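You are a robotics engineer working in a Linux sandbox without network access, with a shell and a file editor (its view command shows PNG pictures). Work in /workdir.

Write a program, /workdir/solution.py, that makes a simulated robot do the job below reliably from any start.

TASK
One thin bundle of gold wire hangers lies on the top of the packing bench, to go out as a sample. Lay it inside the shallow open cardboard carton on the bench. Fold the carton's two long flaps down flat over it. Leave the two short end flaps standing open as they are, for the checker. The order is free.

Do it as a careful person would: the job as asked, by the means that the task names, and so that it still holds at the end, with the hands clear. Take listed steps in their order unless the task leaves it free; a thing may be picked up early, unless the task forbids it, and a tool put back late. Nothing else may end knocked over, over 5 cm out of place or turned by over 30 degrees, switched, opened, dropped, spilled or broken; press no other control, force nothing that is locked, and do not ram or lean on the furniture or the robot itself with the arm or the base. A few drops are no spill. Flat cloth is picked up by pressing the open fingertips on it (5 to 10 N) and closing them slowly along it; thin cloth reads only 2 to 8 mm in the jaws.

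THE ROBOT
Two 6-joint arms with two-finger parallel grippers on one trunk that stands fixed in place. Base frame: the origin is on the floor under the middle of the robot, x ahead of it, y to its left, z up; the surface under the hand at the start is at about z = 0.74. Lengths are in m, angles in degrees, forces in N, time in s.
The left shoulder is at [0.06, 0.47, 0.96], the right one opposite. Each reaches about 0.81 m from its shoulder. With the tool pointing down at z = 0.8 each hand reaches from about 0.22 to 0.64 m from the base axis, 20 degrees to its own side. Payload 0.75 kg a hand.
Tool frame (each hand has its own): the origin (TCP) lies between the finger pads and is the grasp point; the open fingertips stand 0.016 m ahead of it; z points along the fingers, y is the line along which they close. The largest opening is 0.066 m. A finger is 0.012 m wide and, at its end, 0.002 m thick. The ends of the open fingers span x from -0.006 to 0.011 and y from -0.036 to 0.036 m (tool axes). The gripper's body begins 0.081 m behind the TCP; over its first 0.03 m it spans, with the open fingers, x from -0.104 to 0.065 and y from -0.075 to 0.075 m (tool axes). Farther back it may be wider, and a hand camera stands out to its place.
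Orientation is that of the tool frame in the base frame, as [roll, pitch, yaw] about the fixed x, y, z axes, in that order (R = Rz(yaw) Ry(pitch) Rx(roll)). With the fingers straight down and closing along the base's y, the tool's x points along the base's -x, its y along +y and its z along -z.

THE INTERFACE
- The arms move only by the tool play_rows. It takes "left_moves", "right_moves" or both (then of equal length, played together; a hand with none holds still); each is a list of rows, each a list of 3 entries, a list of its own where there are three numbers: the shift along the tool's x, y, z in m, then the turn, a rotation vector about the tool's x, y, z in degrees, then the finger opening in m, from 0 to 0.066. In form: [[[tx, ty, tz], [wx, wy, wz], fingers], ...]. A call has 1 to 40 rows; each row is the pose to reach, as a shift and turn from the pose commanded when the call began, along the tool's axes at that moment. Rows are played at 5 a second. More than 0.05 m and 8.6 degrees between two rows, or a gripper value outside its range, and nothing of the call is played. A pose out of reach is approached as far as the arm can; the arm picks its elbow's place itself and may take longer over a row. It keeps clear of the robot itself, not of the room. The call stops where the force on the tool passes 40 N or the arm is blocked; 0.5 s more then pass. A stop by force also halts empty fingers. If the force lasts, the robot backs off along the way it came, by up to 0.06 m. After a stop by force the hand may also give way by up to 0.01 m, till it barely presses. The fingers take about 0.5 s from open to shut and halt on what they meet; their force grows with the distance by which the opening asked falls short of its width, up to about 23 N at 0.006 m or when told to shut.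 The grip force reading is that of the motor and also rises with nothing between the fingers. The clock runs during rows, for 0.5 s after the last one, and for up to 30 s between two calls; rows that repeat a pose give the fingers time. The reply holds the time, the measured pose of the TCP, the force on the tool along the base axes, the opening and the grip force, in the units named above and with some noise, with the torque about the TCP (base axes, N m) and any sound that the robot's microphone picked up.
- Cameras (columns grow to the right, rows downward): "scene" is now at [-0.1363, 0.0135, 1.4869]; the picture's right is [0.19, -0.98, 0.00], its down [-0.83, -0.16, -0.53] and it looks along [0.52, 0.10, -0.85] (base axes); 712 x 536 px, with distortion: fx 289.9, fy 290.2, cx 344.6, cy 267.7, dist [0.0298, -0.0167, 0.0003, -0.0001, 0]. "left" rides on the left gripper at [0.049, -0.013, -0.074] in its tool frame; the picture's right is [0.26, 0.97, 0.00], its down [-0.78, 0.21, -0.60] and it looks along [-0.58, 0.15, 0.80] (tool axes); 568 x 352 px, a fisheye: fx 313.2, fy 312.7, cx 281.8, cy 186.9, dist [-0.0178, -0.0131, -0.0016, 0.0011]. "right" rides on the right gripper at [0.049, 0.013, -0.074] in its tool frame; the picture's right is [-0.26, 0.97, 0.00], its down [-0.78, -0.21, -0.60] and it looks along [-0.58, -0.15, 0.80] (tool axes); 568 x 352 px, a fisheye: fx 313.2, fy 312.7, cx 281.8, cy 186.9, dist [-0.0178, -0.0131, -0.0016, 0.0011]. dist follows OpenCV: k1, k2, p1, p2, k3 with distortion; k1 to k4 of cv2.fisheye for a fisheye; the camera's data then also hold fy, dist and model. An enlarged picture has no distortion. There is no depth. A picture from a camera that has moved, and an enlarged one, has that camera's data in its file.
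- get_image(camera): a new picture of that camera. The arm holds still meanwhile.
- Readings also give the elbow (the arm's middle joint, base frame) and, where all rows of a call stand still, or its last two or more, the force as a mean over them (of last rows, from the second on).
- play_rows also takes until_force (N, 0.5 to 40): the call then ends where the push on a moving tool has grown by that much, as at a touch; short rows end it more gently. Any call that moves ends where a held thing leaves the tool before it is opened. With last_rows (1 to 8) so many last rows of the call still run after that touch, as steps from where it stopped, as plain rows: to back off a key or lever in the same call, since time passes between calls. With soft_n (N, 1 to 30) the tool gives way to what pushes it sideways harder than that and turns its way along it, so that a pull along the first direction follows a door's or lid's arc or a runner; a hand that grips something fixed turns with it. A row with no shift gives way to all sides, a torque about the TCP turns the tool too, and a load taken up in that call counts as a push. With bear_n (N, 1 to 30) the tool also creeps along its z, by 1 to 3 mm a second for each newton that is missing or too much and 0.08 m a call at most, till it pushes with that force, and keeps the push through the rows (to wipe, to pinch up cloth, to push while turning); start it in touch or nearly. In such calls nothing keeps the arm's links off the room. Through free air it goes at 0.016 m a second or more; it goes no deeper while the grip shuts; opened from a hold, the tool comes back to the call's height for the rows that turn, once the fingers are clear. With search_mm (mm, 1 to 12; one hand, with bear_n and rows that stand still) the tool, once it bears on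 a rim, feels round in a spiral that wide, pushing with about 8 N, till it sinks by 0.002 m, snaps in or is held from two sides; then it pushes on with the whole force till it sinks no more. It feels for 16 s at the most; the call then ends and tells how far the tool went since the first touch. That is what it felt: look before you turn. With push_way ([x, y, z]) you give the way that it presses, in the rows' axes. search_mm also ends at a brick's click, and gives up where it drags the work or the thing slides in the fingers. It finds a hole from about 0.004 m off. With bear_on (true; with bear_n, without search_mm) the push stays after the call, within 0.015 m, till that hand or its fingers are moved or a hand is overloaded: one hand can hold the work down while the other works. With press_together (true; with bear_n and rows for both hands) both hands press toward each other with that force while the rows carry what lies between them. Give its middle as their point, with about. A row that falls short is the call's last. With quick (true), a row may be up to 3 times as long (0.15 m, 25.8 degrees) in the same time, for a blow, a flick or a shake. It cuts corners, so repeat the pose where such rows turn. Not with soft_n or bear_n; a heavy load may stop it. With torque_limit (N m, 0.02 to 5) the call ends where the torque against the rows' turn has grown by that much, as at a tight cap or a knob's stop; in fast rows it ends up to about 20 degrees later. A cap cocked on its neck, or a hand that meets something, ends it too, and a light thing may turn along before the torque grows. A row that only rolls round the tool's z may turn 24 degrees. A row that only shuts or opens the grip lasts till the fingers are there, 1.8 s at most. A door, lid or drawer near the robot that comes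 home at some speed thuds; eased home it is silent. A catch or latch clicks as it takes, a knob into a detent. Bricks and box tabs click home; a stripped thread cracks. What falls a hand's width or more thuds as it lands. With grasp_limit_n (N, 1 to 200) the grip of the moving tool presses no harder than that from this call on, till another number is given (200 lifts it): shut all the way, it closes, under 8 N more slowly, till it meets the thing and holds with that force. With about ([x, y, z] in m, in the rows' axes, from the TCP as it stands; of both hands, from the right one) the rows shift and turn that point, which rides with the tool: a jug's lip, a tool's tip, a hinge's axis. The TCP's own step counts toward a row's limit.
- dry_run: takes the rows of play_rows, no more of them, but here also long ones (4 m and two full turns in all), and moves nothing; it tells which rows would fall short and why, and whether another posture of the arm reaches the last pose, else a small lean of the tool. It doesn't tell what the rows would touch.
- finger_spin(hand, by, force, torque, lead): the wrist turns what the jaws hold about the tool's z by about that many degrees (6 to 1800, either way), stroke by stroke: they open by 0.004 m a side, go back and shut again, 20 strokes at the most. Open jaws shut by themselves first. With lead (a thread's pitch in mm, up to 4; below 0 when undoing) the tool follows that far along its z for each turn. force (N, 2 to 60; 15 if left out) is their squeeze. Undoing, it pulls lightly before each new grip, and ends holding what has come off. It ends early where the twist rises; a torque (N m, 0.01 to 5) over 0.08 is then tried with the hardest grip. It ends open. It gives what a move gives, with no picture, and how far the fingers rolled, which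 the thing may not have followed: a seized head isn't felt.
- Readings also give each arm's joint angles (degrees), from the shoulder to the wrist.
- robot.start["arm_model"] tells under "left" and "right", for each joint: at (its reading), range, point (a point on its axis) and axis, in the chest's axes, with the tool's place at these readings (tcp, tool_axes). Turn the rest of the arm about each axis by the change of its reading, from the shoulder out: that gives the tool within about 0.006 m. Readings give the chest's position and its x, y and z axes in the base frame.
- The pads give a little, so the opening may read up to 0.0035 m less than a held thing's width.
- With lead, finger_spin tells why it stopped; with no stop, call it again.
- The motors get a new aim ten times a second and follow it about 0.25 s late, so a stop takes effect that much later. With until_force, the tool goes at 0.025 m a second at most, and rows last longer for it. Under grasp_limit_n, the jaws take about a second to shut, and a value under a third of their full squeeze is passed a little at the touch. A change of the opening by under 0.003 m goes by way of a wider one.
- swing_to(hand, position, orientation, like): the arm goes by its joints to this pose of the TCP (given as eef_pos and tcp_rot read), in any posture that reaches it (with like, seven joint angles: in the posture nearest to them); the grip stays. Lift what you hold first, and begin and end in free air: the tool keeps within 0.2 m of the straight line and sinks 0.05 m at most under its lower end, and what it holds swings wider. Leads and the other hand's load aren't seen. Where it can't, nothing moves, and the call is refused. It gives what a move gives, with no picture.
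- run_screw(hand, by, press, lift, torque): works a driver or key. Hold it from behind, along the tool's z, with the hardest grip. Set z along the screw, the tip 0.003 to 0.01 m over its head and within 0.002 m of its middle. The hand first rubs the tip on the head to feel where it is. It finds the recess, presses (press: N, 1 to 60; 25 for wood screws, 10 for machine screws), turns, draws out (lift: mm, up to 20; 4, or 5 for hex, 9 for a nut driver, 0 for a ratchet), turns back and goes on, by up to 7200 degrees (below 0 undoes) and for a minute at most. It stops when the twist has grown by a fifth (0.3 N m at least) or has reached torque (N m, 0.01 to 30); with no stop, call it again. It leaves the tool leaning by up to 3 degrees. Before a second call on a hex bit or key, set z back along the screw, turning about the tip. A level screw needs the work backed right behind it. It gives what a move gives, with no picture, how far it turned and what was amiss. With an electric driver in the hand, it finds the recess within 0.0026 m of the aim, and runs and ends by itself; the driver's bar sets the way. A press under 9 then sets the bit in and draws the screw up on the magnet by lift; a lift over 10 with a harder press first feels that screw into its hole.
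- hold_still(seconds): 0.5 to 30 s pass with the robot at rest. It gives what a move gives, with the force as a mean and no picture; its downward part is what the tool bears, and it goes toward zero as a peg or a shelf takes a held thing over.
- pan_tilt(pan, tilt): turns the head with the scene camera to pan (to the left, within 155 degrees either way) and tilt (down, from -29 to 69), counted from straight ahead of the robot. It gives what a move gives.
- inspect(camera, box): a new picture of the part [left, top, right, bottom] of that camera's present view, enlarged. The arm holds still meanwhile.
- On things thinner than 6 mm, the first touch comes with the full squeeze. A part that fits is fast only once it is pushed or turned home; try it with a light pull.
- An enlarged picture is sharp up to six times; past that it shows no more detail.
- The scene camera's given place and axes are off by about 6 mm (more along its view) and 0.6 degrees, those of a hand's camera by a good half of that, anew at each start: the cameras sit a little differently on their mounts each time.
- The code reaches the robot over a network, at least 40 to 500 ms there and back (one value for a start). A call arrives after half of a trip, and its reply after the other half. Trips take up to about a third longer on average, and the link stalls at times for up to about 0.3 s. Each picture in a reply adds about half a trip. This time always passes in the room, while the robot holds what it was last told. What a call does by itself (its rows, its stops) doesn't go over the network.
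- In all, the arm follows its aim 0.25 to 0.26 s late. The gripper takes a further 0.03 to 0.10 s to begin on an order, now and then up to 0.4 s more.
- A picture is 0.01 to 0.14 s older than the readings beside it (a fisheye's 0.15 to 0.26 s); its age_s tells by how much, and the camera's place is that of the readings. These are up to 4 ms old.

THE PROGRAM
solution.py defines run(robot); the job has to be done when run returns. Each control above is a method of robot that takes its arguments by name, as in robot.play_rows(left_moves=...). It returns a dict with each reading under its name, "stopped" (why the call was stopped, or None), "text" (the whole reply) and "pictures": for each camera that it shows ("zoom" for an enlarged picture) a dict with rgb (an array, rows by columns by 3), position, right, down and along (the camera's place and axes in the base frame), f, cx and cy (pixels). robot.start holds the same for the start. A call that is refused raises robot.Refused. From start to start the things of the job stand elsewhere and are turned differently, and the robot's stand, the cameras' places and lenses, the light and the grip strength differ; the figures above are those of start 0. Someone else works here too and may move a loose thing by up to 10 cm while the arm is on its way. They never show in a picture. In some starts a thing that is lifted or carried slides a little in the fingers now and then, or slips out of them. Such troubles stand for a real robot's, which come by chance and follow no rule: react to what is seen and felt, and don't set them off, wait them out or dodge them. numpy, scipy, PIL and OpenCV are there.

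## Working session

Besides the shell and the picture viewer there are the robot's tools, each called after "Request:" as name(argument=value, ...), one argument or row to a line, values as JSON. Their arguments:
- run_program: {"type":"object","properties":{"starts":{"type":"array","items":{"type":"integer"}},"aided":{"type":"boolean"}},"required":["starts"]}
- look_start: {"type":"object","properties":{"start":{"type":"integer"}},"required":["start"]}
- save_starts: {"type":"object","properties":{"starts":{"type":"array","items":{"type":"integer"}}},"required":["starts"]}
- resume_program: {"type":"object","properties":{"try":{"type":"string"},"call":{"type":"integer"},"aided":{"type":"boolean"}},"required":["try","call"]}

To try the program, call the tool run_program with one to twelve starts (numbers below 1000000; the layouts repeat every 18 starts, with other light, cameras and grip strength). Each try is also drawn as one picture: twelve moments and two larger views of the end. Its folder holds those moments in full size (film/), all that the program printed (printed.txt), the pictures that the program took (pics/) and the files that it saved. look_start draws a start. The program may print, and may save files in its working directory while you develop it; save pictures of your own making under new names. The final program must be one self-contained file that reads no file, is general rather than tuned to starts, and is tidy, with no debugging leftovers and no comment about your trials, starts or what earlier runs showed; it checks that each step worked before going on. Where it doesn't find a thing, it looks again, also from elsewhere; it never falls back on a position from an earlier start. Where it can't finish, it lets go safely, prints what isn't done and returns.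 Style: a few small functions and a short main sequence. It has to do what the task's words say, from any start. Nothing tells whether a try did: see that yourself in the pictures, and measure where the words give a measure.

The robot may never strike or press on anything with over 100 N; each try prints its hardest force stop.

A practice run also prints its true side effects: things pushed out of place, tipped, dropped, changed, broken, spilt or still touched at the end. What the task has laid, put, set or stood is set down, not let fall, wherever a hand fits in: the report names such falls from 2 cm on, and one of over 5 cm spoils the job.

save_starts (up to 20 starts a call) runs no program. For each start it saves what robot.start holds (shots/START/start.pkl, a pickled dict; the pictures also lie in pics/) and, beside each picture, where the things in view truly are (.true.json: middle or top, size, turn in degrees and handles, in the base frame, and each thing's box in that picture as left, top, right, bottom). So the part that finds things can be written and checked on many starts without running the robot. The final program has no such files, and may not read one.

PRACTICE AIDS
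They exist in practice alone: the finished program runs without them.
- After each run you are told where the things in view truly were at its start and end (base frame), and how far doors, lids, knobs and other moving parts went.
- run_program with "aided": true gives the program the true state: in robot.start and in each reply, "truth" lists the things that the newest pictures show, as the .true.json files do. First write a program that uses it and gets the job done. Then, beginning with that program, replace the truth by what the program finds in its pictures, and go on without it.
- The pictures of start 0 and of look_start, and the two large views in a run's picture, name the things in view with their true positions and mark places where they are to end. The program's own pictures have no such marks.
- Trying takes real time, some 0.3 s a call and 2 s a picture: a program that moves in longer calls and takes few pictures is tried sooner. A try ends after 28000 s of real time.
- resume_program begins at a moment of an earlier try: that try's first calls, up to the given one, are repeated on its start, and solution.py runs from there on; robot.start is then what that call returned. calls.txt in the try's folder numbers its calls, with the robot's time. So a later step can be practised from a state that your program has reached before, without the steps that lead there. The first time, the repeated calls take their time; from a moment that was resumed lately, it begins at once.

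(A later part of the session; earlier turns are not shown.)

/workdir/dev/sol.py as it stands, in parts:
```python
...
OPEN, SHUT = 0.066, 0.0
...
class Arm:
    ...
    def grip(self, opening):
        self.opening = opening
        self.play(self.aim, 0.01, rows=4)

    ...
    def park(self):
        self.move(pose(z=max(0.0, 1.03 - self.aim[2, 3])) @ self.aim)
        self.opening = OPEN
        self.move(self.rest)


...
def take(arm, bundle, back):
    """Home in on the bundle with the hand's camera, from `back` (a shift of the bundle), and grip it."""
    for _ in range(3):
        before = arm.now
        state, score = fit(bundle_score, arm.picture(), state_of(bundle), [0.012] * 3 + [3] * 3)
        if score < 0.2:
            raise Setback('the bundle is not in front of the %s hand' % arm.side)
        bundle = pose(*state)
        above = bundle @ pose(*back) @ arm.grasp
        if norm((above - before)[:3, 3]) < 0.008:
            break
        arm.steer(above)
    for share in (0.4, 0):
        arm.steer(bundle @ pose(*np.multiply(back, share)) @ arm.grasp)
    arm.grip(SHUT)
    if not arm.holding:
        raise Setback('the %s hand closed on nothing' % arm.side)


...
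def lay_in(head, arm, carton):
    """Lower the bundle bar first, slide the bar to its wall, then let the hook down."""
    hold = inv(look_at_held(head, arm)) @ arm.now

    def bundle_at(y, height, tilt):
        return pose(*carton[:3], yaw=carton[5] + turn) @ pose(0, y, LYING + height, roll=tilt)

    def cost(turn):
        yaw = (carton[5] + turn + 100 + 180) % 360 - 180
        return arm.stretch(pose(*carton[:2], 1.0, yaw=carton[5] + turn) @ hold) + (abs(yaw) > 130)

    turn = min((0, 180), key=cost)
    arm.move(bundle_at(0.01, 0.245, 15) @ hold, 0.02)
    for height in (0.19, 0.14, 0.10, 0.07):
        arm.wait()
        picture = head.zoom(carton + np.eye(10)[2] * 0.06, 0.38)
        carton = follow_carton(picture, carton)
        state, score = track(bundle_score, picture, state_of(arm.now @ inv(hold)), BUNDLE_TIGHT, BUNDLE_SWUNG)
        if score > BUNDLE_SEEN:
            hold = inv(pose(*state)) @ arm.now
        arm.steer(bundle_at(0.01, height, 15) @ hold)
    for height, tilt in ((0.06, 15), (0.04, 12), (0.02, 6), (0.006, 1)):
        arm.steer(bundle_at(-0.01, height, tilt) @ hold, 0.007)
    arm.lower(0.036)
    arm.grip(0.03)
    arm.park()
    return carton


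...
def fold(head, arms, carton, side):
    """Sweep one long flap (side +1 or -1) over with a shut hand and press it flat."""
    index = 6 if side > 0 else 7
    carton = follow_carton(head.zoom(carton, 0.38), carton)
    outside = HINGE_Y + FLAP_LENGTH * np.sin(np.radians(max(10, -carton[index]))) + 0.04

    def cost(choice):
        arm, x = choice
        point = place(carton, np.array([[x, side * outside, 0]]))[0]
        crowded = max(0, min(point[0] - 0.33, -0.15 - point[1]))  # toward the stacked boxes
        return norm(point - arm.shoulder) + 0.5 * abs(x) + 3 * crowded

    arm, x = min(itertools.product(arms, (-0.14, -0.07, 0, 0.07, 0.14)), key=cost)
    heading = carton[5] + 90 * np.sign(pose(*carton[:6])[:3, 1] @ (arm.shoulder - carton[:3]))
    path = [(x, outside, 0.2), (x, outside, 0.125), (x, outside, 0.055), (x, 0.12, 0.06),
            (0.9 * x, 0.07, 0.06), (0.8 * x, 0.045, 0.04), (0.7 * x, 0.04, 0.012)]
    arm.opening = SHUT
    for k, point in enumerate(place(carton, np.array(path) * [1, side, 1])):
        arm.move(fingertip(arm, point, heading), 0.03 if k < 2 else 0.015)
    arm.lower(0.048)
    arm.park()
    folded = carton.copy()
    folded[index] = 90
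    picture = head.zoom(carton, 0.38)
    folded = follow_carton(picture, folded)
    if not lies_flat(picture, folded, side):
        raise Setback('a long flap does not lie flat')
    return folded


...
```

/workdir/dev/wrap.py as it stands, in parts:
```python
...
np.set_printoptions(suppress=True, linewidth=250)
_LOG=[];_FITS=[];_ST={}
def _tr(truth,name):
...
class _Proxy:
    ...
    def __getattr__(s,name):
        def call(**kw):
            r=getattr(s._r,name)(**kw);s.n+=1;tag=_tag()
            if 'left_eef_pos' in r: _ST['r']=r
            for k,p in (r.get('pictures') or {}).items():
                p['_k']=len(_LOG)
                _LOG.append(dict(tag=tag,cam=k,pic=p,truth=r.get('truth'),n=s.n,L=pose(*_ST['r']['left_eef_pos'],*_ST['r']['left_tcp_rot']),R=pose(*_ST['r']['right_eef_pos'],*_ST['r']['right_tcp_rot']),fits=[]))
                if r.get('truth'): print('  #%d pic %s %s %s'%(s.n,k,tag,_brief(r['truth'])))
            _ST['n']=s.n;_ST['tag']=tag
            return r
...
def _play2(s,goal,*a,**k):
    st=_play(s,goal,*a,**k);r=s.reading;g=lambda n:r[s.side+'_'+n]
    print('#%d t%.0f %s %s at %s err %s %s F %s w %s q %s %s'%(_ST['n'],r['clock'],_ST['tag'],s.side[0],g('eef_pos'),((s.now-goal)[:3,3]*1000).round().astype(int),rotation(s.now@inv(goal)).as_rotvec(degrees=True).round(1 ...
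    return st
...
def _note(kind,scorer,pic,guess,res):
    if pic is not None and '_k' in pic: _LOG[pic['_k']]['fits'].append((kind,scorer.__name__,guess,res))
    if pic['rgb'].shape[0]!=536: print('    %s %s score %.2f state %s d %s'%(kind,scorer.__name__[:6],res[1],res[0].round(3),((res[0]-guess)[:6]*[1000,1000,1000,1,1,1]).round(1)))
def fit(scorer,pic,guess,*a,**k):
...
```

```bash
cd /workdir && sed -n 1,95p runs/011_start39/printed.txt | cut -c1-235
```

```text
#1 t1 park r at [0.3479, -0.0664, 1.0318] err [0 0 0] [ 0.  0. -0.] F [-3 -3 -2] w 0.066 q [54 30 52  0 99 54]  
#2 t4 park r at [0.2013, -0.3312, 1.1209] err [ 1 -1  1] [ 0.2 -0.3  0. ] F [7 8 8] w 0.066 q [ 44 -29 106   0 103  44]  
#3 t4 park l at [0.3196, 0.1525, 1.0341] err [0 0 0] [0. 0. 0.] F [0 0 0] w 0.0661 q [51 10 82  0 89 51]  
#4 t7 park l at [0.3026, 0.4481, 1.0764] err [ 3 -2 -4] [-0.5  0.2  0.1] F [11 -2  5] w 0.0661 q [  5 -22 109   0  93   5]  
  #6 pic scene find B [0.378, 0.503, 0.754] -90.0 tilt 0 z[0.74, 0.768] C [0.436, -0.009] -52.0 fl [-10.0, -20.0, None, -30.0]
  #7 pic zoom find B [0.378, 0.503, 0.754] -90.0 tilt 0 z[0.74, 0.768] C [0.436, -0.009] -52.0 fl [-10.0, -20.0, None, -30.0]
    fit carton score 0.79 state [  0.423  -0.01    0.814  -0.233  -0.019 -53.11   -8.78  -22.381 -32.437 -30.189] d [-2.9 -0.   1.8  0.1  0.1  0.1]
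  #9 pic scene find B [0.378, 0.503, 0.754] -90.0 tilt 0 z[0.74, 0.768] C [0.436, -0.009] -52.0 fl [-10.0, -20.0, None, -30.0]
  #10 pic zoom find B [0.378, 0.503, 0.754] -90.0 tilt 0 z[0.74, 0.768] C [0.436, -0.009] -52.0 fl [-10.0, -20.0, None, -30.0]
    fit bundle score 0.60 state [  0.363   0.501   0.763   0.254   0.598 -90.232] d [ 0.5 -0.7  0.3 -0.1  1.   0.5]
#11 t29 pick_up l at [0.368, 0.5255, 0.9726] err [ 0 -2  2] [-0.5 -0.5 -0.8] F [2 0 6] w 0.0661 q [-26  -7 119  27  71  78]  
#12 t31 pick_up l at [0.3699, 0.5254, 0.8239] err [ 2 -2  4] [-0.9 -0.5 -0.3] F [3 0 5] w 0.0551 q [-26  12 130  38  45  59]  
  #14 pic left pick_up/take B [0.378, 0.503, 0.754] -90.0 tilt 0 z[0.74, 0.768] C [0.436, -0.009] -52.0 fl [-10.0, -20.0, None, None]
    fit bundle score 0.65 state [  0.367   0.515   0.743   1.657   4.682 -94.943] d [  4.1  13.1 -20.    1.4   4.1  -4.7]
#15 t35 pick_up/take l at [0.3721, 0.5351, 0.8027] err [ 2 -3  3] [-1.1 -0.6  0.3] F [0 2 6] w 0.0551 q [-25  15 131  36  39  55]  
  #17 pic left pick_up/take B [0.378, 0.503, 0.754] -90.0 tilt 0 z[0.74, 0.768] C [0.436, -0.009] -52.0 fl [-10.0, -20.0, None, None]
    fit bundle score 0.65 state [  0.366   0.513   0.745   2.636   4.786 -95.323] d [-0.5 -1.4  2.   1.   0.1 -0.4]
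#18 t38 pick_up/take l at [0.3734, 0.5356, 0.7746] err [ 2 -4  3] [-1.  -0.6 -0. ] F [-1 -1  5] w 0.0551 q [-25  20 131  42  34  47]  
#19 t39 pick_up/take l at [0.3698, 0.5355, 0.7519] err [-1 -6  1] [-1.2 -0.  -0.4] F [-7 -3  8] w 0.0551 q [-26  24 131  45  32  42]  
#20 t41 pick_up/take/grip l at [0.3697, 0.5349, 0.7513] err [-1 -7  0] [-1.3  0.2 -0.3] F [-6 -1  9] w 0.0067 q [-26  24 131  45  32  43]  | B [0.377, 0.503, 0.754] -90.0 tilt 0 z[0.74, 0.768] C [0.436, -0.009] -52.0 fl [-10.0, -20.0, 
#21 t42 pick_up l at [0.3649, 0.5361, 0.7882] err [ -6  -6 -13] [-1.4  1.4 -1.1] F [  7   2 -19] w 0.0075 q [-26  17 131  36  38  52]  
#22 t45 pick_up l at [0.3703, 0.5421, 0.9847] err [ -1   0 -16] [-1.6  2.  -0.9] F [  3   0 -18] w 0.0075 q [-26  -6 114  22  74  75]  
  #24 pic zoom pick_up/look_at_held B [0.373, 0.507, 0.987] -91.0 tilt 4 z[0.964, 1.01] C [0.436, -0.009] -52.0 fl [-10.0, -20.0, None, -30.0]
    track bundle score 0.49 state [  0.368   0.514   0.983   5.077   3.186 -89.512] d [ 5.3 -3.1  6.9 -2.  -0.8  6.9]
#25 t54 hand_over l at [0.3239, 0.0388, 1.0169] err [ 1  5 -7] [ 1.4 -0.3 -0.6] F [-12  15 -12] w 0.0084 q [ 51  18  78  20  69 148]  
  #27 pic zoom hand_over/look_at_held B [0.317, 0.018, 1.014] -100.0 tilt 6 z[0.987, 1.04] C [0.436, -0.009] -52.0 fl [-10.0, -20.0, -30.0, -30.0]
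    track bundle score 0.60 state [   0.298    0.016    1.02    -6.766   -0.884 -100.415] d [-13.6   1.2   8.   -4.7   1.6   5.2]
#28 t60 hand_over r at [0.276, -0.1148, 1.1214] err [-2 -6  3] [-0.1 -0.2 -0.6] F [ -6 -10  -7] w 0.066 q [57 -5 87  4 73  4]  
#29 t61 hand_over r at [0.2847, -0.0417, 1.084] err [-2 -6  4] [-0.1 -0.  -0.1] F [ -7 -14  -7] w 0.066 q [61  8 79  2 68  8]  
  #31 pic right hand_over/take B [0.318, 0.017, 1.014] -100.0 tilt 6 z[0.987, 1.04] C [0.436, -0.009] -52.0 fl [-10.0, -20.0, -30.0, -30.0]
    fit bundle score 0.41 state [  0.316   0.022   1.015  -3.636  -0.631 -99.178] d [18.7  6.5 -5.4  3.1  0.3  1.2]
#32 t64 hand_over/take r at [0.3017, -0.0298, 1.0749] err [-4 -5  4] [-0.   0.2  0. ] F [ -8 -13  -6] w 0.066 q [61 11 77  1 66  6]  
  #34 pic right hand_over/take B [0.318, 0.016, 1.014] -100.0 tilt 6 z[0.987, 1.04] C [0.436, -0.009] -52.0 fl [-10.0, -20.0, -30.0, -30.0]
    fit bundle score 0.36 state [  0.316   0.023   1.013  -3.106  -0.563 -98.636] d [-0.   0.2 -1.5  0.5  0.1  0.5]
#35 t68 hand_over/take r at [0.3132, -0.0114, 1.046] err [-2 -1 10] [ 0.8 -0.1 -0.1] F [1 2 7] w 0.066 q [61 15 78  0 61  5]  
#36 t69 hand_over/take r at [0.3176, -0.0065, 1.019] err [-1 -2  9] [ 0.7 -0.6 -0.2] F [1 2 7] w 0.066 q [61 17 80  0 57  5]  
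#37 t71 hand_over/take/grip r at [0.3137, -0.0037, 1.0182] err [-5  1  9] [ 1.1 -0.3  0.4] F [-4 -6  0] w 0.0066 q [61 17 80  0 57  5]  | B [0.319, 0.016, 1.013] -100.0 tilt 6 z[0.987, 1.04] C [0.436, -0.009] -52.0 fl [-10.0, -20.0, -3
#38 t72 hand_over/grip l at [0.3238, 0.0343, 1.0183] err [ 1  0 -6] [ 0.7  0.3 -0.1] F [-5  6 -7] w 0.0505 q [ 51  18  77  21  69 148]  | B [0.322, 0.014, 0.998] -102.0 tilt 6 z[0.961, 1.035] C [0.436, -0.009] -52.0 fl [-10.0, -20.0, -
#39 t74 hand_over l at [0.3318, 0.0663, 1.0796] err [  3  -3 -16] [ 1.3  1.1 -0.1] F [ 1 -2 -8] w 0.0505 q [ 48  15  70  21  80 149]  
#40 t74 hand_over/park l at [0.332, 0.0666, 1.081] err [  3  -3 -15] [ 1.3  1.1 -0.1] F [ 0 -2 -9] w 0.0505 q [ 48  15  70  21  81 149]  
#41 t78 hand_over/park l at [0.3005, 0.4503, 1.079] err [ 1  0 -1] [-0.8  0.9  0.1] F [11 -1  7] w 0.066 q [  4 -22 108   1  94   4]  
  #43 pic zoom lay_in/look_at_held B [0.322, 0.013, 0.996] -102.0 tilt 7 z[0.958, 1.034] C [0.436, -0.009] -52.0 fl [-10.0, -20.0, -30.0, -30.0]
    track bundle score 0.59 state [   0.304    0.011    1.001    1.453   -3.316 -100.774] d [-12.8 -10.5   2.9  -2.9  -1.   -2.6]
#44 t84 lay_in r at [0.4514, -0.0107, 0.9995] err [  0  -4 -11] [-1.7 -0.2  0.5] F [-22 -18  -8] w 0.0082 q [ 42  36  53  25  69 -70]  | B [0.436, 0.004, 0.99] -54.0 tilt 14 z[0.95, 1.03] C [0.436, -0.009] -52.0 fl [-10.0, -20.0, -30.0
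  #46 pic zoom lay_in B [0.436, 0.004, 0.991] -54.0 tilt 14 z[0.951, 1.031] C [0.436, -0.009] -52.0 fl [-10.0, -20.0, -30.0, -30.0]
    track carton score 0.66 state [  0.423  -0.01    0.815  -0.242  -0.045 -52.98   -8.974 -22.623 -31.392 -29.912] d [-0.1  0.2  0.4 -0.  -0.   0.1]
    track bundle score 0.66 state [  0.42    0.002   0.992  14.98   -1.679 -54.769] d [-10.7   9.4  -0.7   0.8  -0.2  -2.3]
#47 t92 lay_in r at [0.4631, -0.0142, 0.9613] err [ 0 -2 -4] [-1.1 -0.9  0.8] F [2 3 0] w 0.0082 q [ 40  39  57  30  65 -78]  | B [0.447, 0.0, 0.954] -52.0 tilt 15 z[0.911, 0.996] C [0.436, -0.009] -52.0 fl [-10.0, -20.0, -30.0, -30.0]
  #49 pic zoom lay_in B [0.447, 0.0, 0.953] -52.0 tilt 15 z[0.91, 0.995] C [0.436, -0.009] -52.0 fl [-10.0, -20.0, -30.0, -30.0]
    track carton score 0.71 state [  0.423  -0.009   0.815  -0.246  -0.07  -53.04   -8.705 -22.705 -31.065 -29.728] d [-0.1  0.2 -0.  -0.  -0.  -0.1]
    track bundle score 0.66 state [  0.43   -0.002   0.955  16.309  -0.049 -53.082] d [-1.2  1.5  1.3  0.6 -0.2 -0.2]
#50 t100 lay_in r at [0.4647, -0.0155, 0.9052] err [ 1 -2 -4] [-1.  -0.6  1.1] F [3 2 0] w 0.0082 q [ 40  42  62  32  59 -82]  | B [0.448, -0.001, 0.898] -52.0 tilt 14 z[0.856, 0.94] C [0.436, -0.009] -52.0 fl [-10.0, -20.0, -30.0, -30
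  #52 pic zoom lay_in B [0.448, -0.001, 0.898] -52.0 tilt 14 z[0.856, 0.939] C [0.436, -0.009] -52.0 fl [-10.0, -20.0, -30.0, -30.0]
    track carton score 0.68 state [  0.422  -0.009   0.815  -0.25   -0.1   -53.044  -8.954 -22.64  -30.729 -29.76 ] d [-0.1 -0.   0.2 -0.  -0.  -0. ]
    track bundle score 0.65 state [  0.431  -0.002   0.9    14.788   0.345 -52.824] d [-0.2  1.   0.5 -0.2  0.3 -0. ]
#53 t108 lay_in r at [0.4639, -0.0156, 0.8661] err [ 1 -1 -2] [-0.8 -0.3  1.5] F [3 2 0] w 0.0082 q [ 40  45  65  34  55 -86]  | B [0.448, 0.0, 0.86] -51.0 tilt 14 z[0.817, 0.902] C [0.436, -0.009] -52.0 fl [-11.6, -20.0, -30.0, -30.0]
  #55 pic zoom lay_in B [0.448, 0.0, 0.859] -51.0 tilt 14 z[0.817, 0.901] C [0.436, -0.009] -52.0 fl [-11.6, -20.0, -30.0, -30.0]
    track carton score 0.69 state [  0.423  -0.009   0.815  -0.233  -0.065 -53.037 -10.152 -22.577 -30.186 -29.788] d [ 0.1 -0.  -0.   0.   0.   0. ]
    track bundle score 0.62 state [  0.43   -0.002   0.862  14.686   0.21  -52.774] d [-0.4  0.9  0.7 -0.2 -0.2 -0.2]
#56 t115 lay_in r at [0.4636, -0.0174, 0.8344] err [ 0 -1 -1] [-0.7 -0.6  1.4] F [2 1 0] w 0.0083 q [ 40  47  67  36  50 -90]  | B [0.448, -0.002, 0.828] -52.0 tilt 15 z[0.785, 0.87] C [0.437, -0.008] -52.0 fl [-21.7, -20.0, -30.0, -30
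#57 t116 lay_in r at [0.444, -0.0334, 0.7963] err [ -5  -5 -28] [-2.1  1.3  1. ] F [19 16 -9] w 0.0082 q [ 40  47  75  39  46 -94]  | B [0.428, -0.017, 0.79] -53.0 tilt 13 z[0.751, 0.83] C [0.43, -0.013] -53.0 fl [-21.7, -20.0, -30.0, 
#58 t117 lay_in r at [0.4478, -0.0297, 0.8082] err [ -6  -5 -22] [-1.7  0.8  1.2] F [-10  -8  -5] w 0.0082 q [ 40  47  72  38  48 -92]  | B [0.432, -0.013, 0.802] -52.0 tilt 13 z[0.762, 0.842] C [0.43, -0.014] -53.0 fl [-21.7, -20.0, -
#59 t118 lay_in r at [0.4529, -0.026, 0.7947] err [-4 -3 -6] [-0.6 -0.3  1.5] F [-21 -17   0] w 0.0083 q [ 40  52  64  34  55 -86]  | B [0.436, -0.011, 0.789] -52.0 tilt 8 z[0.757, 0.821] C [0.433, -0.012] -53.0 fl [-21.7, -20.0, -30.0
#60 t120 lay_in r at [0.4513, -0.0276, 0.7668] err [-2 -1 -3] [-0.4 -0.6  1.1] F [-21 -16   0] w 0.0075 q [ 40  58  57  32  61 -81]  | B [0.433, -0.013, 0.762] -52.0 tilt 0 z[0.747, 0.777] C [0.433, -0.011] -53.0 fl [-21.7, -20.0, -30.
#61 t121 lay_in/lower r at [0.4531, -0.0261, 0.7664] err [0 0 3] [-0.1 -0.8  1.1] F [-22 -18   5] w 0.008 q [ 40  58  56  32  61 -81]  | B [0.435, -0.011, 0.761] -52.0 tilt 0 z[0.748, 0.775] C [0.433, -0.011] -53.0 fl [-21.7, -20.0, -3
#62 t122 lay_in/lower r at [0.4537, -0.0253, 0.7661] err [0 1 9] [ 0.3 -0.7  0.9] F [-6 -6  8] w 0.008 q [ 39  58  56  32  61 -81]  | B [0.436, -0.011, 0.761] -52.0 tilt 0 z[0.748, 0.775] C [0.433, -0.011] -53.0 fl [-21.7, -20.0, -30.0
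#63 t123 lay_in/lower r at [0.4546, -0.0244, 0.7659] err [ 1  2 14] [ 0.7 -0.7  0.8] F [-17 -16  14] w 0.008 q [ 39  59  56  33  61 -81]  | B [0.437, -0.009, 0.761] -52.0 tilt 0 z[0.748, 0.775] C [0.433, -0.011] -53.0 fl [-21.7, -20.0,
#64 t124 lay_in/grip r at [0.4549, -0.0221, 0.7641] err [ 1  4 13] [ 0.9 -0.4  0.4] F [-16 -13   9] w 0.0294 q [ 39  59  55  33  61 -81]  | B [0.439, -0.008, 0.761] -52.0 tilt 0 z[0.748, 0.775] C [0.435, -0.01] -52.0 fl [-21.7, -20.0, 
#65 t127 lay_in/park r at [0.4545, -0.0271, 1.02] err [  1  -1 -10] [ 0.3 -0.3  0.3] F [-7 -5 -1] w 0.0298 q [ 39  55  14  29 101 -58]  | B [0.439, -0.008, 0.761] -52.0 tilt 0 z[0.748, 0.775] C [0.435, -0.01] -52.0 fl [-21.7, -20.0, -3
#66 t131 lay_in/park r at [0.1993, -0.3311, 1.1061] err [ -1  -1 -14] [ 0.8 -0.6  0.3] F [6 6 6] w 0.0658 q [ 45 -30 110   0 100  44]  | B [0.439, -0.008, 0.761] -52.0 tilt 0 z[0.748, 0.775] C [0.435, -0.01] -52.0 fl [-21.7, -20.0, Non
  #67 pic zoom check_laid B [0.439, -0.008, 0.761] -52.0 tilt 0 z[0.748, 0.775] C [0.435, -0.01] -52.0 fl [-21.7, -20.0, None, -29.8]
    track carton score 0.79 state [  0.421  -0.01    0.816  -0.27   -0.086 -53.101 -19.308 -22.547 -30.413 -29.656] d [-1.3 -0.7  1.1 -0.  -0.  -0.1]
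    track bundle score 0.35 state [  0.424  -0.009   0.761  -0.352  -0.36  -53.392] d [ 2.6  1.7  1.2 -0.1 -0.3 -0.3]
    track bundle score 0.02 state [  0.421  -0.009   0.76    0.302   0.142 127.117] d [-0.4  1.2 -0.1  0.   0.1  0.2]
  #68 pic zoom fold B [0.439, -0.008, 0.761] -52.0 tilt 0 z[0.748, 0.775] C [0.435, -0.01] -52.0 fl [-21.7, -20.0, None, -29.8]
    track carton score 0.80 state [  0.421  -0.01    0.816  -0.23   -0.089 -53.158 -19.666 -22.292 -31.04  -29.453] d [-0.3  0.1 -0.1  0.  -0.  -0.1]
#69 t147 fold l at [0.4757, 0.2116, 1.0325] err [-2  4  2] [-0.4  0.1 -0.3] F [-17  12  -9] w 0.0003 q [32 27 56  0 96 68]  | B [0.439, -0.008, 0.761] -52.0 tilt 0 z[0.748, 0.775] C [0.435, -0.01] -52.0 fl [-21.7, -20.0, None, -29.8]
Setback: the bundle slipped out of the left hand
#70 t149 let_go/grip r at [0.1976, -0.3335, 1.1053] err [ -2  -4 -15] [ 0.6 -0.3  0. ] F [ 0  3 -2] w 0.0498 q [ 44 -31 110   0 100  45]  | B [0.439, -0.008, 0.761] -52.0 tilt 0 z[0.748, 0.775] C [0.435, -0.01] -52.0 fl [-21.7, -20.0, 
#71 t150 let_go/park r at [0.1976, -0.3335, 1.1054] err [ -2  -4 -15] [ 0.6 -0.3  0. ] F [ 1  3 -1] w 0.0498 q [ 44 -31 110   0 100  45]  
#72 t151 let_go/park r at [0.1975, -0.3336, 1.1054] err [ -3  -4 -15] [ 0.6 -0.3  0. ] F [ 1  0 -2] w 0.0657 q [ 44 -31 110   0 100  45]  
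#73 t152 let_go/grip l at [0.4766, 0.2099, 1.0331] err [-1  2  2] [-0.5  0.  -0.2] F [-14   9  -6] w 0.0499 q [32 28 56  0 96 68]  | B [0.439, -0.008, 0.761] -52.0 tilt 0 z[0.748, 0.775] C [0.435, -0.01] -52.0 fl [-21.7, -20.0, None, -
#74 t153 let_go/park l at [0.4766, 0.2099, 1.0331] err [-1  2  2] [-0.5  0.  -0.2] F [-12   8  -5] w 0.0499 q [32 28 56  0 96 68]  
#75 t156 let_go/park l at [0.303, 0.4492, 1.0771] err [ 3 -1 -3] [-0.7  0.5  0.2] F [11 -2  5] w 0.0659 q [  4 -21 108   1  94   4]  
  #76 pic zoom fold B [0.439, -0.008, 0.761] -52.0 tilt 0 z[0.748, 0.775] C [0.435, -0.01] -52.0 fl [-21.7, -20.0, None, -29.8]
    track carton score 0.80 state [  0.421  -0.01    0.816  -0.307  -0.069 -53.141 -19.466 -22.489 -30.683 -29.507] d [-0.1  0.2 -0.2 -0.   0.  -0. ]
#77 t163 fold l at [0.4778, 0.2104, 1.0327] err [0 2 2] [-0.3  0.1 -0.2] F [-17  11  -9] w 0.0003 q [32 28 55  0 97 68]  | B [0.439, -0.008, 0.761] -52.0 tilt 0 z[0.748, 0.775] C [0.435, -0.01] -52.0 fl [-21.7, -20.0, None, -29.8]
Setback: the bundle slipped out of the left hand
#78 t165 let_go/grip r at [0.1974, -0.3336, 1.1061] err [ -3  -4 -14] [ 0.6 -0.3  0. ] F [1 2 1] w 0.0499 q [ 44 -31 110   0 100  45]  | B [0.439, -0.008, 0.761] -52.0 tilt 0 z[0.748, 0.775] C [0.435, -0.01] -52.0 fl [-21.7, -20.0, Non
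#79 t166 let_go/park r at [0.1974, -0.3336, 1.1062] err [ -3  -4 -14] [ 0.6 -0.3  0. ] F [ 0  0 -1] w 0.0499 q [ 44 -31 110   0 100  45]  
#80 t166 let_go/park r at [0.1975, -0.3336, 1.1062] err [ -3  -4 -14] [ 0.6 -0.3  0. ] F [-1  1  0] w 0.066 q [ 44 -31 110   0 100  45]  
#81 t168 let_go/grip l at [0.479, 0.2093, 1.0332] err [1 1 3] [-0.4  0.1 -0.2] F [-14   9  -6] w 0.05 q [32 28 54  0 97 68]  | B [0.439, -0.008, 0.761] -52.0 tilt 0 z[0.748, 0.775] C [0.435, -0.01] -52.0 fl [-21.7, -20.0, None, -29.8]
#82 t169 let_go/park l at [0.479, 0.2092, 1.0332] err [1 1 3] [-0.4  0.1 -0.2] F [-13   8  -5] w 0.05 q [32 28 54  0 97 68]  
#83 t172 let_go/park l at [0.305, 0.4493, 1.0773] err [ 5 -1 -3] [-0.8  0.5  0.1] F [11 -1  4] w 0.0659 q [  4 -21 108   1  94   4]  
Not done: the bundle slipped out of the left hand
```

```bash
cd /workdir && python - <<'E'
s=open('dev/sol.py').read()
def rep(a,b):
    global s
    assert s.count(a)==1,(s.count(a),a)
    s=s.replace(a,b)
rep("    arm.opening = SHUT\n    for k, point","    arm.grip(SHUT)\n    for k, point")
rep("1.03 - self.aim[2, 3]","1.0 - self.aim[2, 3]")
rep("bundle_at(0.01, 0.245, 15)","bundle_at(0.006, 0.245, 15)")
rep("bundle_at(0.01, height, 15)","bundle_at(0.006, height, 15)")
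rep("bundle_at(-0.01, height, tilt)","bundle_at(-0.008, height, tilt)")
open('dev/sol.py','w').write(s)
w=open('dev/wrap.py').read()
w=w.replace("_LOG=[];","_F=open('dev.txt','w',buffering=1)\ndef _p(*a): _F.write(' '.join(map(str,a))+'\\n')\n_print=print\ndef print(*a): _print(*a);_p('>>>',*a)\n_LOG=[];",1)
w=w.replace("print('  #","_p('  #").replace("print('#%d","_p('#%d").replace("print('    %s","_p('    %s")
open('dev/wrap.py','w').write(w)
E
cat dev/sol.py dev/wrap.py > solution.py; python -c "import solution"; rm -rf __pycache__ dev.txt
```

```text
(no output)
```

Request:
run_program(
  starts=[37,40,41,46,47,48],
  aided=true,
)

```text
start 37: the program ran to its end; ended at 201 s after 97 calls; force stops 0; side effects: none; picture: runs/012_start37/film.png
truly, at the start (base frame, m): thin hanger bundle middle [0.378, 0.453, 0.754], turned -90.0 degrees; sample carton top [0.492, -0.063, 0.748], turned -71.0 degrees; sample carton back flap middle [0.597, -0.028, 0.864], turned to -10.0 degrees (shut 90.0, open 0.0); sample carton front flap middle [0.379, -0.101, 0.862], turned to -20.0 degrees (shut 90.0, open 0.0); sample carton left flap middle [0.417, 0.159, 0.853], turned to -30.0 degrees (shut 90.0, open 0.0); marker pen middle [0.41, 0.255, 0.749], turned -35.0 degrees; rubber stamp middle [0.5, 0.25, 0.779], turned -90.0 degrees; sample carton middle [0.492, -0.063, 0.777], turned -71.0 degrees; lot card middle [0.415, 0.385, 0.74], turned -87.0 degrees; print key middle [0.659, 0.262, 0.832], slid to -0.0 (shut 0.0, open 0.003); sample carton right flap middle [0.567, -0.285, 0.853], turned to -30.0 degrees (shut 90.0, open 0.0); printer power switch middle [0.658, 0.327, 0.834], slid to 0.0 (shut 0.0, open 0.016); sponge middle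 [0.53, 0.435, 0.756]; old returns label middle [0.45, -0.51, 1.011], turned -86.0 degrees; wire hanger middle [0.725, -0.035, 0.887], turned -90.0 degrees
truly, at the end (base frame, m): thin hanger bundle middle [0.368, 0.438, 0.754], turned -87.0 degrees; sample carton top [0.492, -0.063, 0.748], turned -71.0 degrees; sample carton back flap middle [0.597, -0.028, 0.864], turned to -10.0 degrees (shut 90.0, open 0.0); sample carton front flap middle [0.379, -0.101, 0.862], turned to -20.0 degrees (shut 90.0, open 0.0); old returns label middle [0.45, -0.51, 1.011], turned -86.0 degrees; lot card middle [0.415, 0.385, 0.74], turned -87.0 degrees; sample carton left flap middle [0.417, 0.159, 0.853], turned to -30.0 degrees (shut 90.0, open 0.0); sponge middle [0.53, 0.435, 0.756]; marker pen middle [0.41, 0.255, 0.749], turned -35.0 degrees; rubber stamp middle [0.5, 0.25, 0.779], turned -90.0 degrees; printer power switch middle [0.658, 0.327, 0.834], slid to 0.0 (shut 0.0, open 0.016)
truly, parts that move: sample carton back flap turns from 90 (shut) to 0 (open) degrees: -10 at the start, -10 to -10 on the way, -10 at the end; sample carton front flap turns from 90 (shut) to 0 (open) degrees: -20 at the start, -20 to -20 on the way, -20 at the end; sample carton left flap turns from 90 (shut) to 0 (open) degrees: -30 at the start, -30 to -30 on the way, -30 at the end; print key slides from 0 (shut) to 3 (open) mm: -0 at the start, -0 to -0 on the way, -0 at the end; sample carton right flap turns from 90 (shut) to 0 (open) degrees: -30 at the start, -30 to -30 on the way, -30 at the end; printer power switch slides from 0 (shut) to 16 (open) mm: 0 at the start, 0 to 0 on the way, 0 at the end; label drawer slides from 0 (shut) to 340 (open) mm: 0 at the start,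 0 to 0 on the way, 0 at the end
Setback: the bundle slipped out of the left hand
Setback: the bundle slipped out of the left hand
Setback: the bundle slipped out of the left hand
Setback: the bundle slipped out of the left hand
Not done: the bundle slipped out of the left hand

start 40: the program ran to its end; ended at 212 s after 98 calls; force stops 0; side effects: none; picture: runs/012_start40/film.png
truly, at the start (base frame, m): thin hanger bundle middle [0.378, 0.503, 0.754], turned -90.0 degrees; sample carton top [0.432, -0.068, 0.748], turned -116.0 degrees; sample carton back flap middle [0.532, -0.116, 0.864], turned to -10.0 degrees (shut 90.0, open 0.0); sample carton front flap middle [0.325, -0.016, 0.862], turned to -20.0 degrees (shut 90.0, open 0.0); sample carton right flap middle [0.33, -0.279, 0.853], turned to -30.0 degrees (shut 90.0, open 0.0); sample carton middle [0.432, -0.068, 0.777], turned -116.0 degrees; old returns label middle [0.45, -0.46, 1.011], turned -86.0 degrees; sample carton left flap middle [0.534, 0.143, 0.853], turned to -30.0 degrees (shut 90.0, open 0.0); marker pen middle [0.41, 0.305, 0.749], turned -35.0 degrees; rubber stamp middle [0.5, 0.3, 0.779], turned -90.0 degrees; sealed cardboard box middle [0.548, -0.522, 0.942], turned -92.0 degrees
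truly, at the end (base frame, m): thin hanger bundle middle [0.436, -0.06, 0.761], turned -114.0 degrees; sample carton back flap middle [0.484, -0.09, 0.817], turned to 89.7 degrees (shut 90.0, open 0.0); sample carton front flap middle [0.384, -0.042, 0.817], turned to 90.0 degrees (shut 90.0, open 0.0); old returns label middle [0.45, -0.46, 1.011], turned -86.0 degrees; sample carton right flap middle [0.333, -0.277, 0.853], turned to -30.3 degrees (shut 90.0, open 0.0); lot card middle [0.415, 0.435, 0.74], turned -87.0 degrees; marker pen middle [0.41, 0.305, 0.749], turned -35.0 degrees; sponge middle [0.53, 0.485, 0.756]; rubber stamp middle [0.5, 0.3, 0.779], turned -90.0 degrees; sealed cardboard box middle [0.548, -0.522, 0.942], turned -92.0 degrees; printer power switch middle [0.658, 0.377, 0.834], slid to 0.0 (shut 0.0, open 0.016)
truly, parts that move: sample carton back flap turns from 90 (shut) to 0 (open) degrees: -10 at the start, -25.4 to 90.3 on the way, 89.7 at the end; sample carton front flap turns from 90 (shut) to 0 (open) degrees: -20 at the start, -20 to 90.5 on the way, 90 at the end; sample carton right flap turns from 90 (shut) to 0 (open) degrees: -30 at the start, -30.3 to -30 on the way, -30.3 at the end; sample carton left flap turns from 90 (shut) to 0 (open) degrees: -30 at the start, -30.3 to -30 on the way, -30.3 at the end; printer power switch slides from 0 (shut) to 16 (open) mm: 0 at the start, 0 to 0 on the way, 0 at the end; print key slides from 0 (shut) to 3 (open) mm: -0 at the start, -0 to -0 on the way, -0 at the end; label drawer slides from 0 (shut) to 340 (open) mm: 0 at the start, 0 to 0 on the way, 0 at the end
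Done.

start 41: the program ran to its end; ended at 226 s after 96 calls; force stops 0; side effects: none; picture: runs/012_start41/film.png
truly, at the start (base frame, m): thin hanger bundle middle [0.428, 0.503, 0.754], turned -90.0 degrees; sample carton top [0.46, -0.132, 0.748], turned 173.0 degrees; sample carton back flap middle [0.447, -0.243, 0.864], turned to -10.0 degrees (shut 90.0, open 0.0); sample carton front flap middle [0.473, -0.014, 0.862], turned to -20.0 degrees (shut 90.0, open 0.0); sample carton right flap middle [0.227, -0.106, 0.853], turned to -30.0 degrees (shut 90.0, open 0.0); marker pen middle [0.46, 0.305, 0.749], turned -35.0 degrees; old returns label middle [0.5, -0.46, 1.011], turned -86.0 degrees; rubber stamp middle [0.55, 0.3, 0.779], turned -90.0 degrees; sample carton middle [0.46, -0.132, 0.777], turned 173.0 degrees; lot card middle [0.465, 0.435, 0.74], turned -87.0 degrees; print key middle [0.709, 0.312, 0.832], slid to -0.0 (shut 0.0, open 0.003)
truly, at the end (base frame, m): thin hanger bundle middle [0.476, -0.12, 0.761], turned 174.0 degrees; sample carton back flap middle [0.462, -0.178, 0.817], turned to 89.9 degrees (shut 90.0, open 0.0); sample carton front flap middle [0.473, -0.068, 0.817], turned to 89.8 degrees (shut 90.0, open 0.0); lot card middle [0.465, 0.435, 0.74], turned -87.0 degrees; old returns label middle [0.5, -0.46, 1.011], turned -86.0 degrees; sample carton right flap middle [0.235, -0.099, 0.853], turned to -30.1 degrees (shut 90.0, open 0.0); marker pen middle [0.46, 0.305, 0.749], turned -35.0 degrees; sponge middle [0.58, 0.485, 0.756]; rubber stamp middle [0.55, 0.3, 0.779], turned -90.0 degrees
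truly, parts that move: sample carton back flap turns from 90 (shut) to 0 (open) degrees: -10 at the start, -10.3 to 90.2 on the way, 89.9 at the end; sample carton front flap turns from 90 (shut) to 0 (open) degrees: -20 at the start, -20 to 90.2 on the way, 89.8 at the end; sample carton right flap turns from 90 (shut) to 0 (open) degrees: -30 at the start, -30.1 to -30 on the way, -30.1 at the end; print key slides from 0 (shut) to 3 (open) mm: -0 at the start, -0 to -0 on the way, -0 at the end; printer power switch slides from 0 (shut) to 16 (open) mm: 0 at the start, 0 to 0 on the way, 0 at the end; sample carton left flap turns from 90 (shut) to 0 (open) degrees: -30 at the start, -30.1 to -30 on the way, -30.1 at the end
Done.

start 46: the program ran to its end; ended at 228 s after 97 calls; force stops 0; side effects: none; picture: runs/012_start46/film.png
truly, at the start (base frame, m): thin hanger bundle middle [0.478, 0.403, 0.754], turned -90.0 degrees; sample carton top [0.526, -0.219, 0.748], turned 17.0 degrees; sample carton back flap middle [0.493, -0.113, 0.864], turned to -10.0 degrees (shut 90.0, open 0.0); sample carton front flap middle [0.562, -0.333, 0.862], turned to -20.0 degrees (shut 90.0, open 0.0); sample carton left flap middle [0.302, -0.289, 0.853], turned to -30.0 degrees (shut 90.0, open 0.0); sample carton middle [0.526, -0.219, 0.777], turned 17.0 degrees; emergency stop middle [0.3, 0.97, 0.898], slid to 0.0 (shut 0.0, open 0.009); old returns label middle [0.55, -0.56, 1.011], turned -86.0 degrees; drive stop button middle [0.205, 0.965, 0.87], slid to -0.0 (shut 0.0, open 0.005)
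truly, at the end (base frame, m): thin hanger bundle middle [0.536, -0.21, 0.761], turned -162.0 degrees; sample carton top [0.526, -0.216, 0.748], turned 18.0 degrees; sample carton back flap middle [0.509, -0.163, 0.817], turned to 90.0 degrees (shut 90.0, open 0.0); sample carton front flap middle [0.543, -0.269, 0.817], turned to 89.7 degrees (shut 90.0, open 0.0); sample carton left flap middle [0.303, -0.288, 0.853], turned to -30.1 degrees (shut 90.0, open 0.0); lot card middle [0.515, 0.335, 0.74], turned -87.0 degrees; old returns label middle [0.55, -0.56, 1.011], turned -86.0 degrees
truly, parts that move: sample carton back flap turns from 90 (shut) to 0 (open) degrees: -10 at the start, -10 to 90.3 on the way, 90 at the end; sample carton front flap turns from 90 (shut) to 0 (open) degrees: -20 at the start, -20 to 90.1 on the way, 89.7 at the end; sample carton left flap turns from 90 (shut) to 0 (open) degrees: -30 at the start, -30.1 to -30 on the way, -30.1 at the end; emergency stop slides from 0 (shut) to 9 (open) mm: 0 at the start, 0 to 0 on the way, 0 at the end; drive stop button slides from 0 (shut) to 5 (open) mm: -0 at the start, -0 to -0 on the way, -0 at the end; printer power switch slides from 0 (shut) to 16 (open) mm: 0 at the start, 0 to 0 on the way, 0 at the end; label drawer slides from 0 (shut) to 340 (open) mm: 0 at the start, 0 to 0 on the way, 0 at the end; print key slides from 0 (shut) to 3 (open) mm: -0 at the start, -0 to -0 on the way, -0 at the end
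Done.

start 47: the program ran to its end; ended at 209 s after 99 calls; force stops 0; side effects: none; picture: runs/012_start47/film.png
truly, at the start (base frame, m): thin hanger bundle middle [0.428, 0.503, 0.754], turned -90.0 degrees; sample carton top [0.459, -0.129, 0.748], turned 150.0 degrees; sample carton back flap middle [0.403, -0.225, 0.864], turned to -10.0 degrees (shut 90.0, open 0.0); sample carton front flap middle [0.519, -0.026, 0.862], turned to -20.0 degrees (shut 90.0, open 0.0); sample carton right flap middle [0.257, -0.011, 0.853], turned to -30.0 degrees (shut 90.0, open 0.0); old returns label middle [0.5, -0.46, 1.011], turned -86.0 degrees; marker pen middle [0.46, 0.305, 0.749], turned -35.0 degrees; rubber stamp middle [0.55, 0.3, 0.779], turned -90.0 degrees; sample carton middle [0.459, -0.129, 0.777], turned 150.0 degrees; sample carton left flap middle [0.661, -0.248, 0.853], turned to -30.0 degrees (shut 90.0, open 0.0); lot card middle [0.465, 0.435, 0.74], turned -87.0 degrees
truly, at the end (base frame, m): thin hanger bundle middle [0.482, -0.119, 0.761], turned 149.0 degrees; sample carton back flap middle [0.441, -0.164, 0.817], turned to 90.0 degrees (shut 90.0, open 0.0); sample carton front flap middle [0.499, -0.069, 0.817], turned to 89.7 degrees (shut 90.0, open 0.0); lot card middle [0.465, 0.435, 0.74], turned -87.0 degrees; old returns label middle [0.5, -0.46, 1.011], turned -86.0 degrees; marker pen middle [0.46, 0.305, 0.749], turned -35.0 degrees; rubber stamp middle [0.55, 0.3, 0.779], turned -90.0 degrees; sponge middle [0.58, 0.485, 0.756]; sample carton right flap middle [0.27, 0.005, 0.853], turned to -30.0 degrees (shut 90.0, open 0.0)
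truly, parts that move: sample carton back flap turns from 90 (shut) to 0 (open) degrees: -10 at the start, -10 to 90.1 on the way, 90 at the end; sample carton front flap turns from 90 (shut) to 0 (open) degrees: -20 at the start, -20 to 90.1 on the way, 89.7 at the end; sample carton right flap turns from 90 (shut) to 0 (open) degrees: -30 at the start, -30 to -29.9 on the way, -30 at the end; sample carton left flap turns from 90 (shut) to 0 (open) degrees: -30 at the start, -30 to -29.9 on the way, -30 at the end; printer power switch slides from 0 (shut) to 16 (open) mm: 0 at the start, 0 to 0 on the way, 0 at the end; print key slides from 0 (shut) to 3 (open) mm: -0 at the start, -0 to -0 on the way, -0 at the end
Done.

start 48: the program ran to its end; ended at 262 s after 139 calls; force stops 9, the hardest at 40 N; side effects: none; picture: runs/012_start48/film.png
truly, at the start (base frame, m): thin hanger bundle middle [0.478, 0.503, 0.754], turned -90.0 degrees; sample carton top [0.472, -0.033, 0.748], turned 9.0 degrees; sample carton back flap middle [0.455, 0.077, 0.864], turned to -10.0 degrees (shut 90.0, open 0.0); sample carton front flap middle [0.491, -0.151, 0.862], turned to -20.0 degrees (shut 90.0, open 0.0); sample carton left flap middle [0.241, -0.07, 0.853], turned to -30.0 degrees (shut 90.0, open 0.0); sample carton middle [0.472, -0.033, 0.777], turned 9.0 degrees; marker pen middle [0.51, 0.305, 0.749], turned -35.0 degrees; spares drawer middle [0.381, -0.24, 0.621], slid to 0.0 (shut 0.0, open 0.34); old returns label middle [0.55, -0.46, 1.011], turned -86.0 degrees; sample carton right flap middle [0.703, 0.004, 0.853], turned to -30.0 degrees (shut 90.0, open 0.0); rubber stamp middle [0.6, 0.3, 0.779], turned -90.0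 degrees
truly, at the end (base frame, m): thin hanger bundle middle [0.48, -0.037, 0.796], turned -170.0 degrees; sample carton top [0.469, -0.031, 0.748], turned 10.0 degrees; sample carton back flap middle [0.447, 0.097, 0.856], turned to -35.5 degrees (shut 90.0, open 0.0); sample carton front flap middle [0.492, -0.167, 0.85], turned to -46.4 degrees (shut 90.0, open 0.0); sample carton left flap middle [0.238, -0.07, 0.853], turned to -30.2 degrees (shut 90.0, open 0.0); old returns label middle [0.55, -0.46, 1.011], turned -86.0 degrees; lot card middle [0.515, 0.435, 0.74], turned -87.0 degrees; marker pen middle [0.51, 0.305, 0.749], turned -35.0 degrees; spares drawer middle [0.381, -0.24, 0.621], slid to 0.0 (shut 0.0, open 0.34)
truly, parts that move: sample carton back flap turns from 90 (shut) to 0 (open) degrees: -10 at the start, -35.6 to -10 on the way, -35.5 at the end; sample carton front flap turns from 90 (shut) to 0 (open) degrees: -20 at the start, -46.5 to -20 on the way, -46.4 at the end; sample carton left flap turns from 90 (shut) to 0 (open) degrees: -30 at the start, -30.2 to -30 on the way, -30.2 at the end; spares drawer slides from 0 (shut) to 340 (open) mm: 0 at the start, 0 to 0 on the way, 0 at the end; sample carton right flap turns from 90 (shut) to 0 (open) degrees: -30 at the start, -30 to -29.9 on the way, -29.9 at the end; printer power switch slides from 0 (shut) to 16 (open) mm: 0 at the start, 0 to 0 on the way, 0 at the end; print key slides from 0 (shut) to 3 (open) mm: -0 at the start, -0 to -0 on the way, -0 at the end; label drawer slides from 0 (shut) to 340 (open) mm: 0 at the start, 0 to 0 on the way, 0 at the end
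Setback: the right arm is blocked
Setback: the right arm is blocked
Setback: the right hand closed on nothing
Setback: the bundle is not in front of the right hand
Not done: the bundle is not in front of the right hand
```

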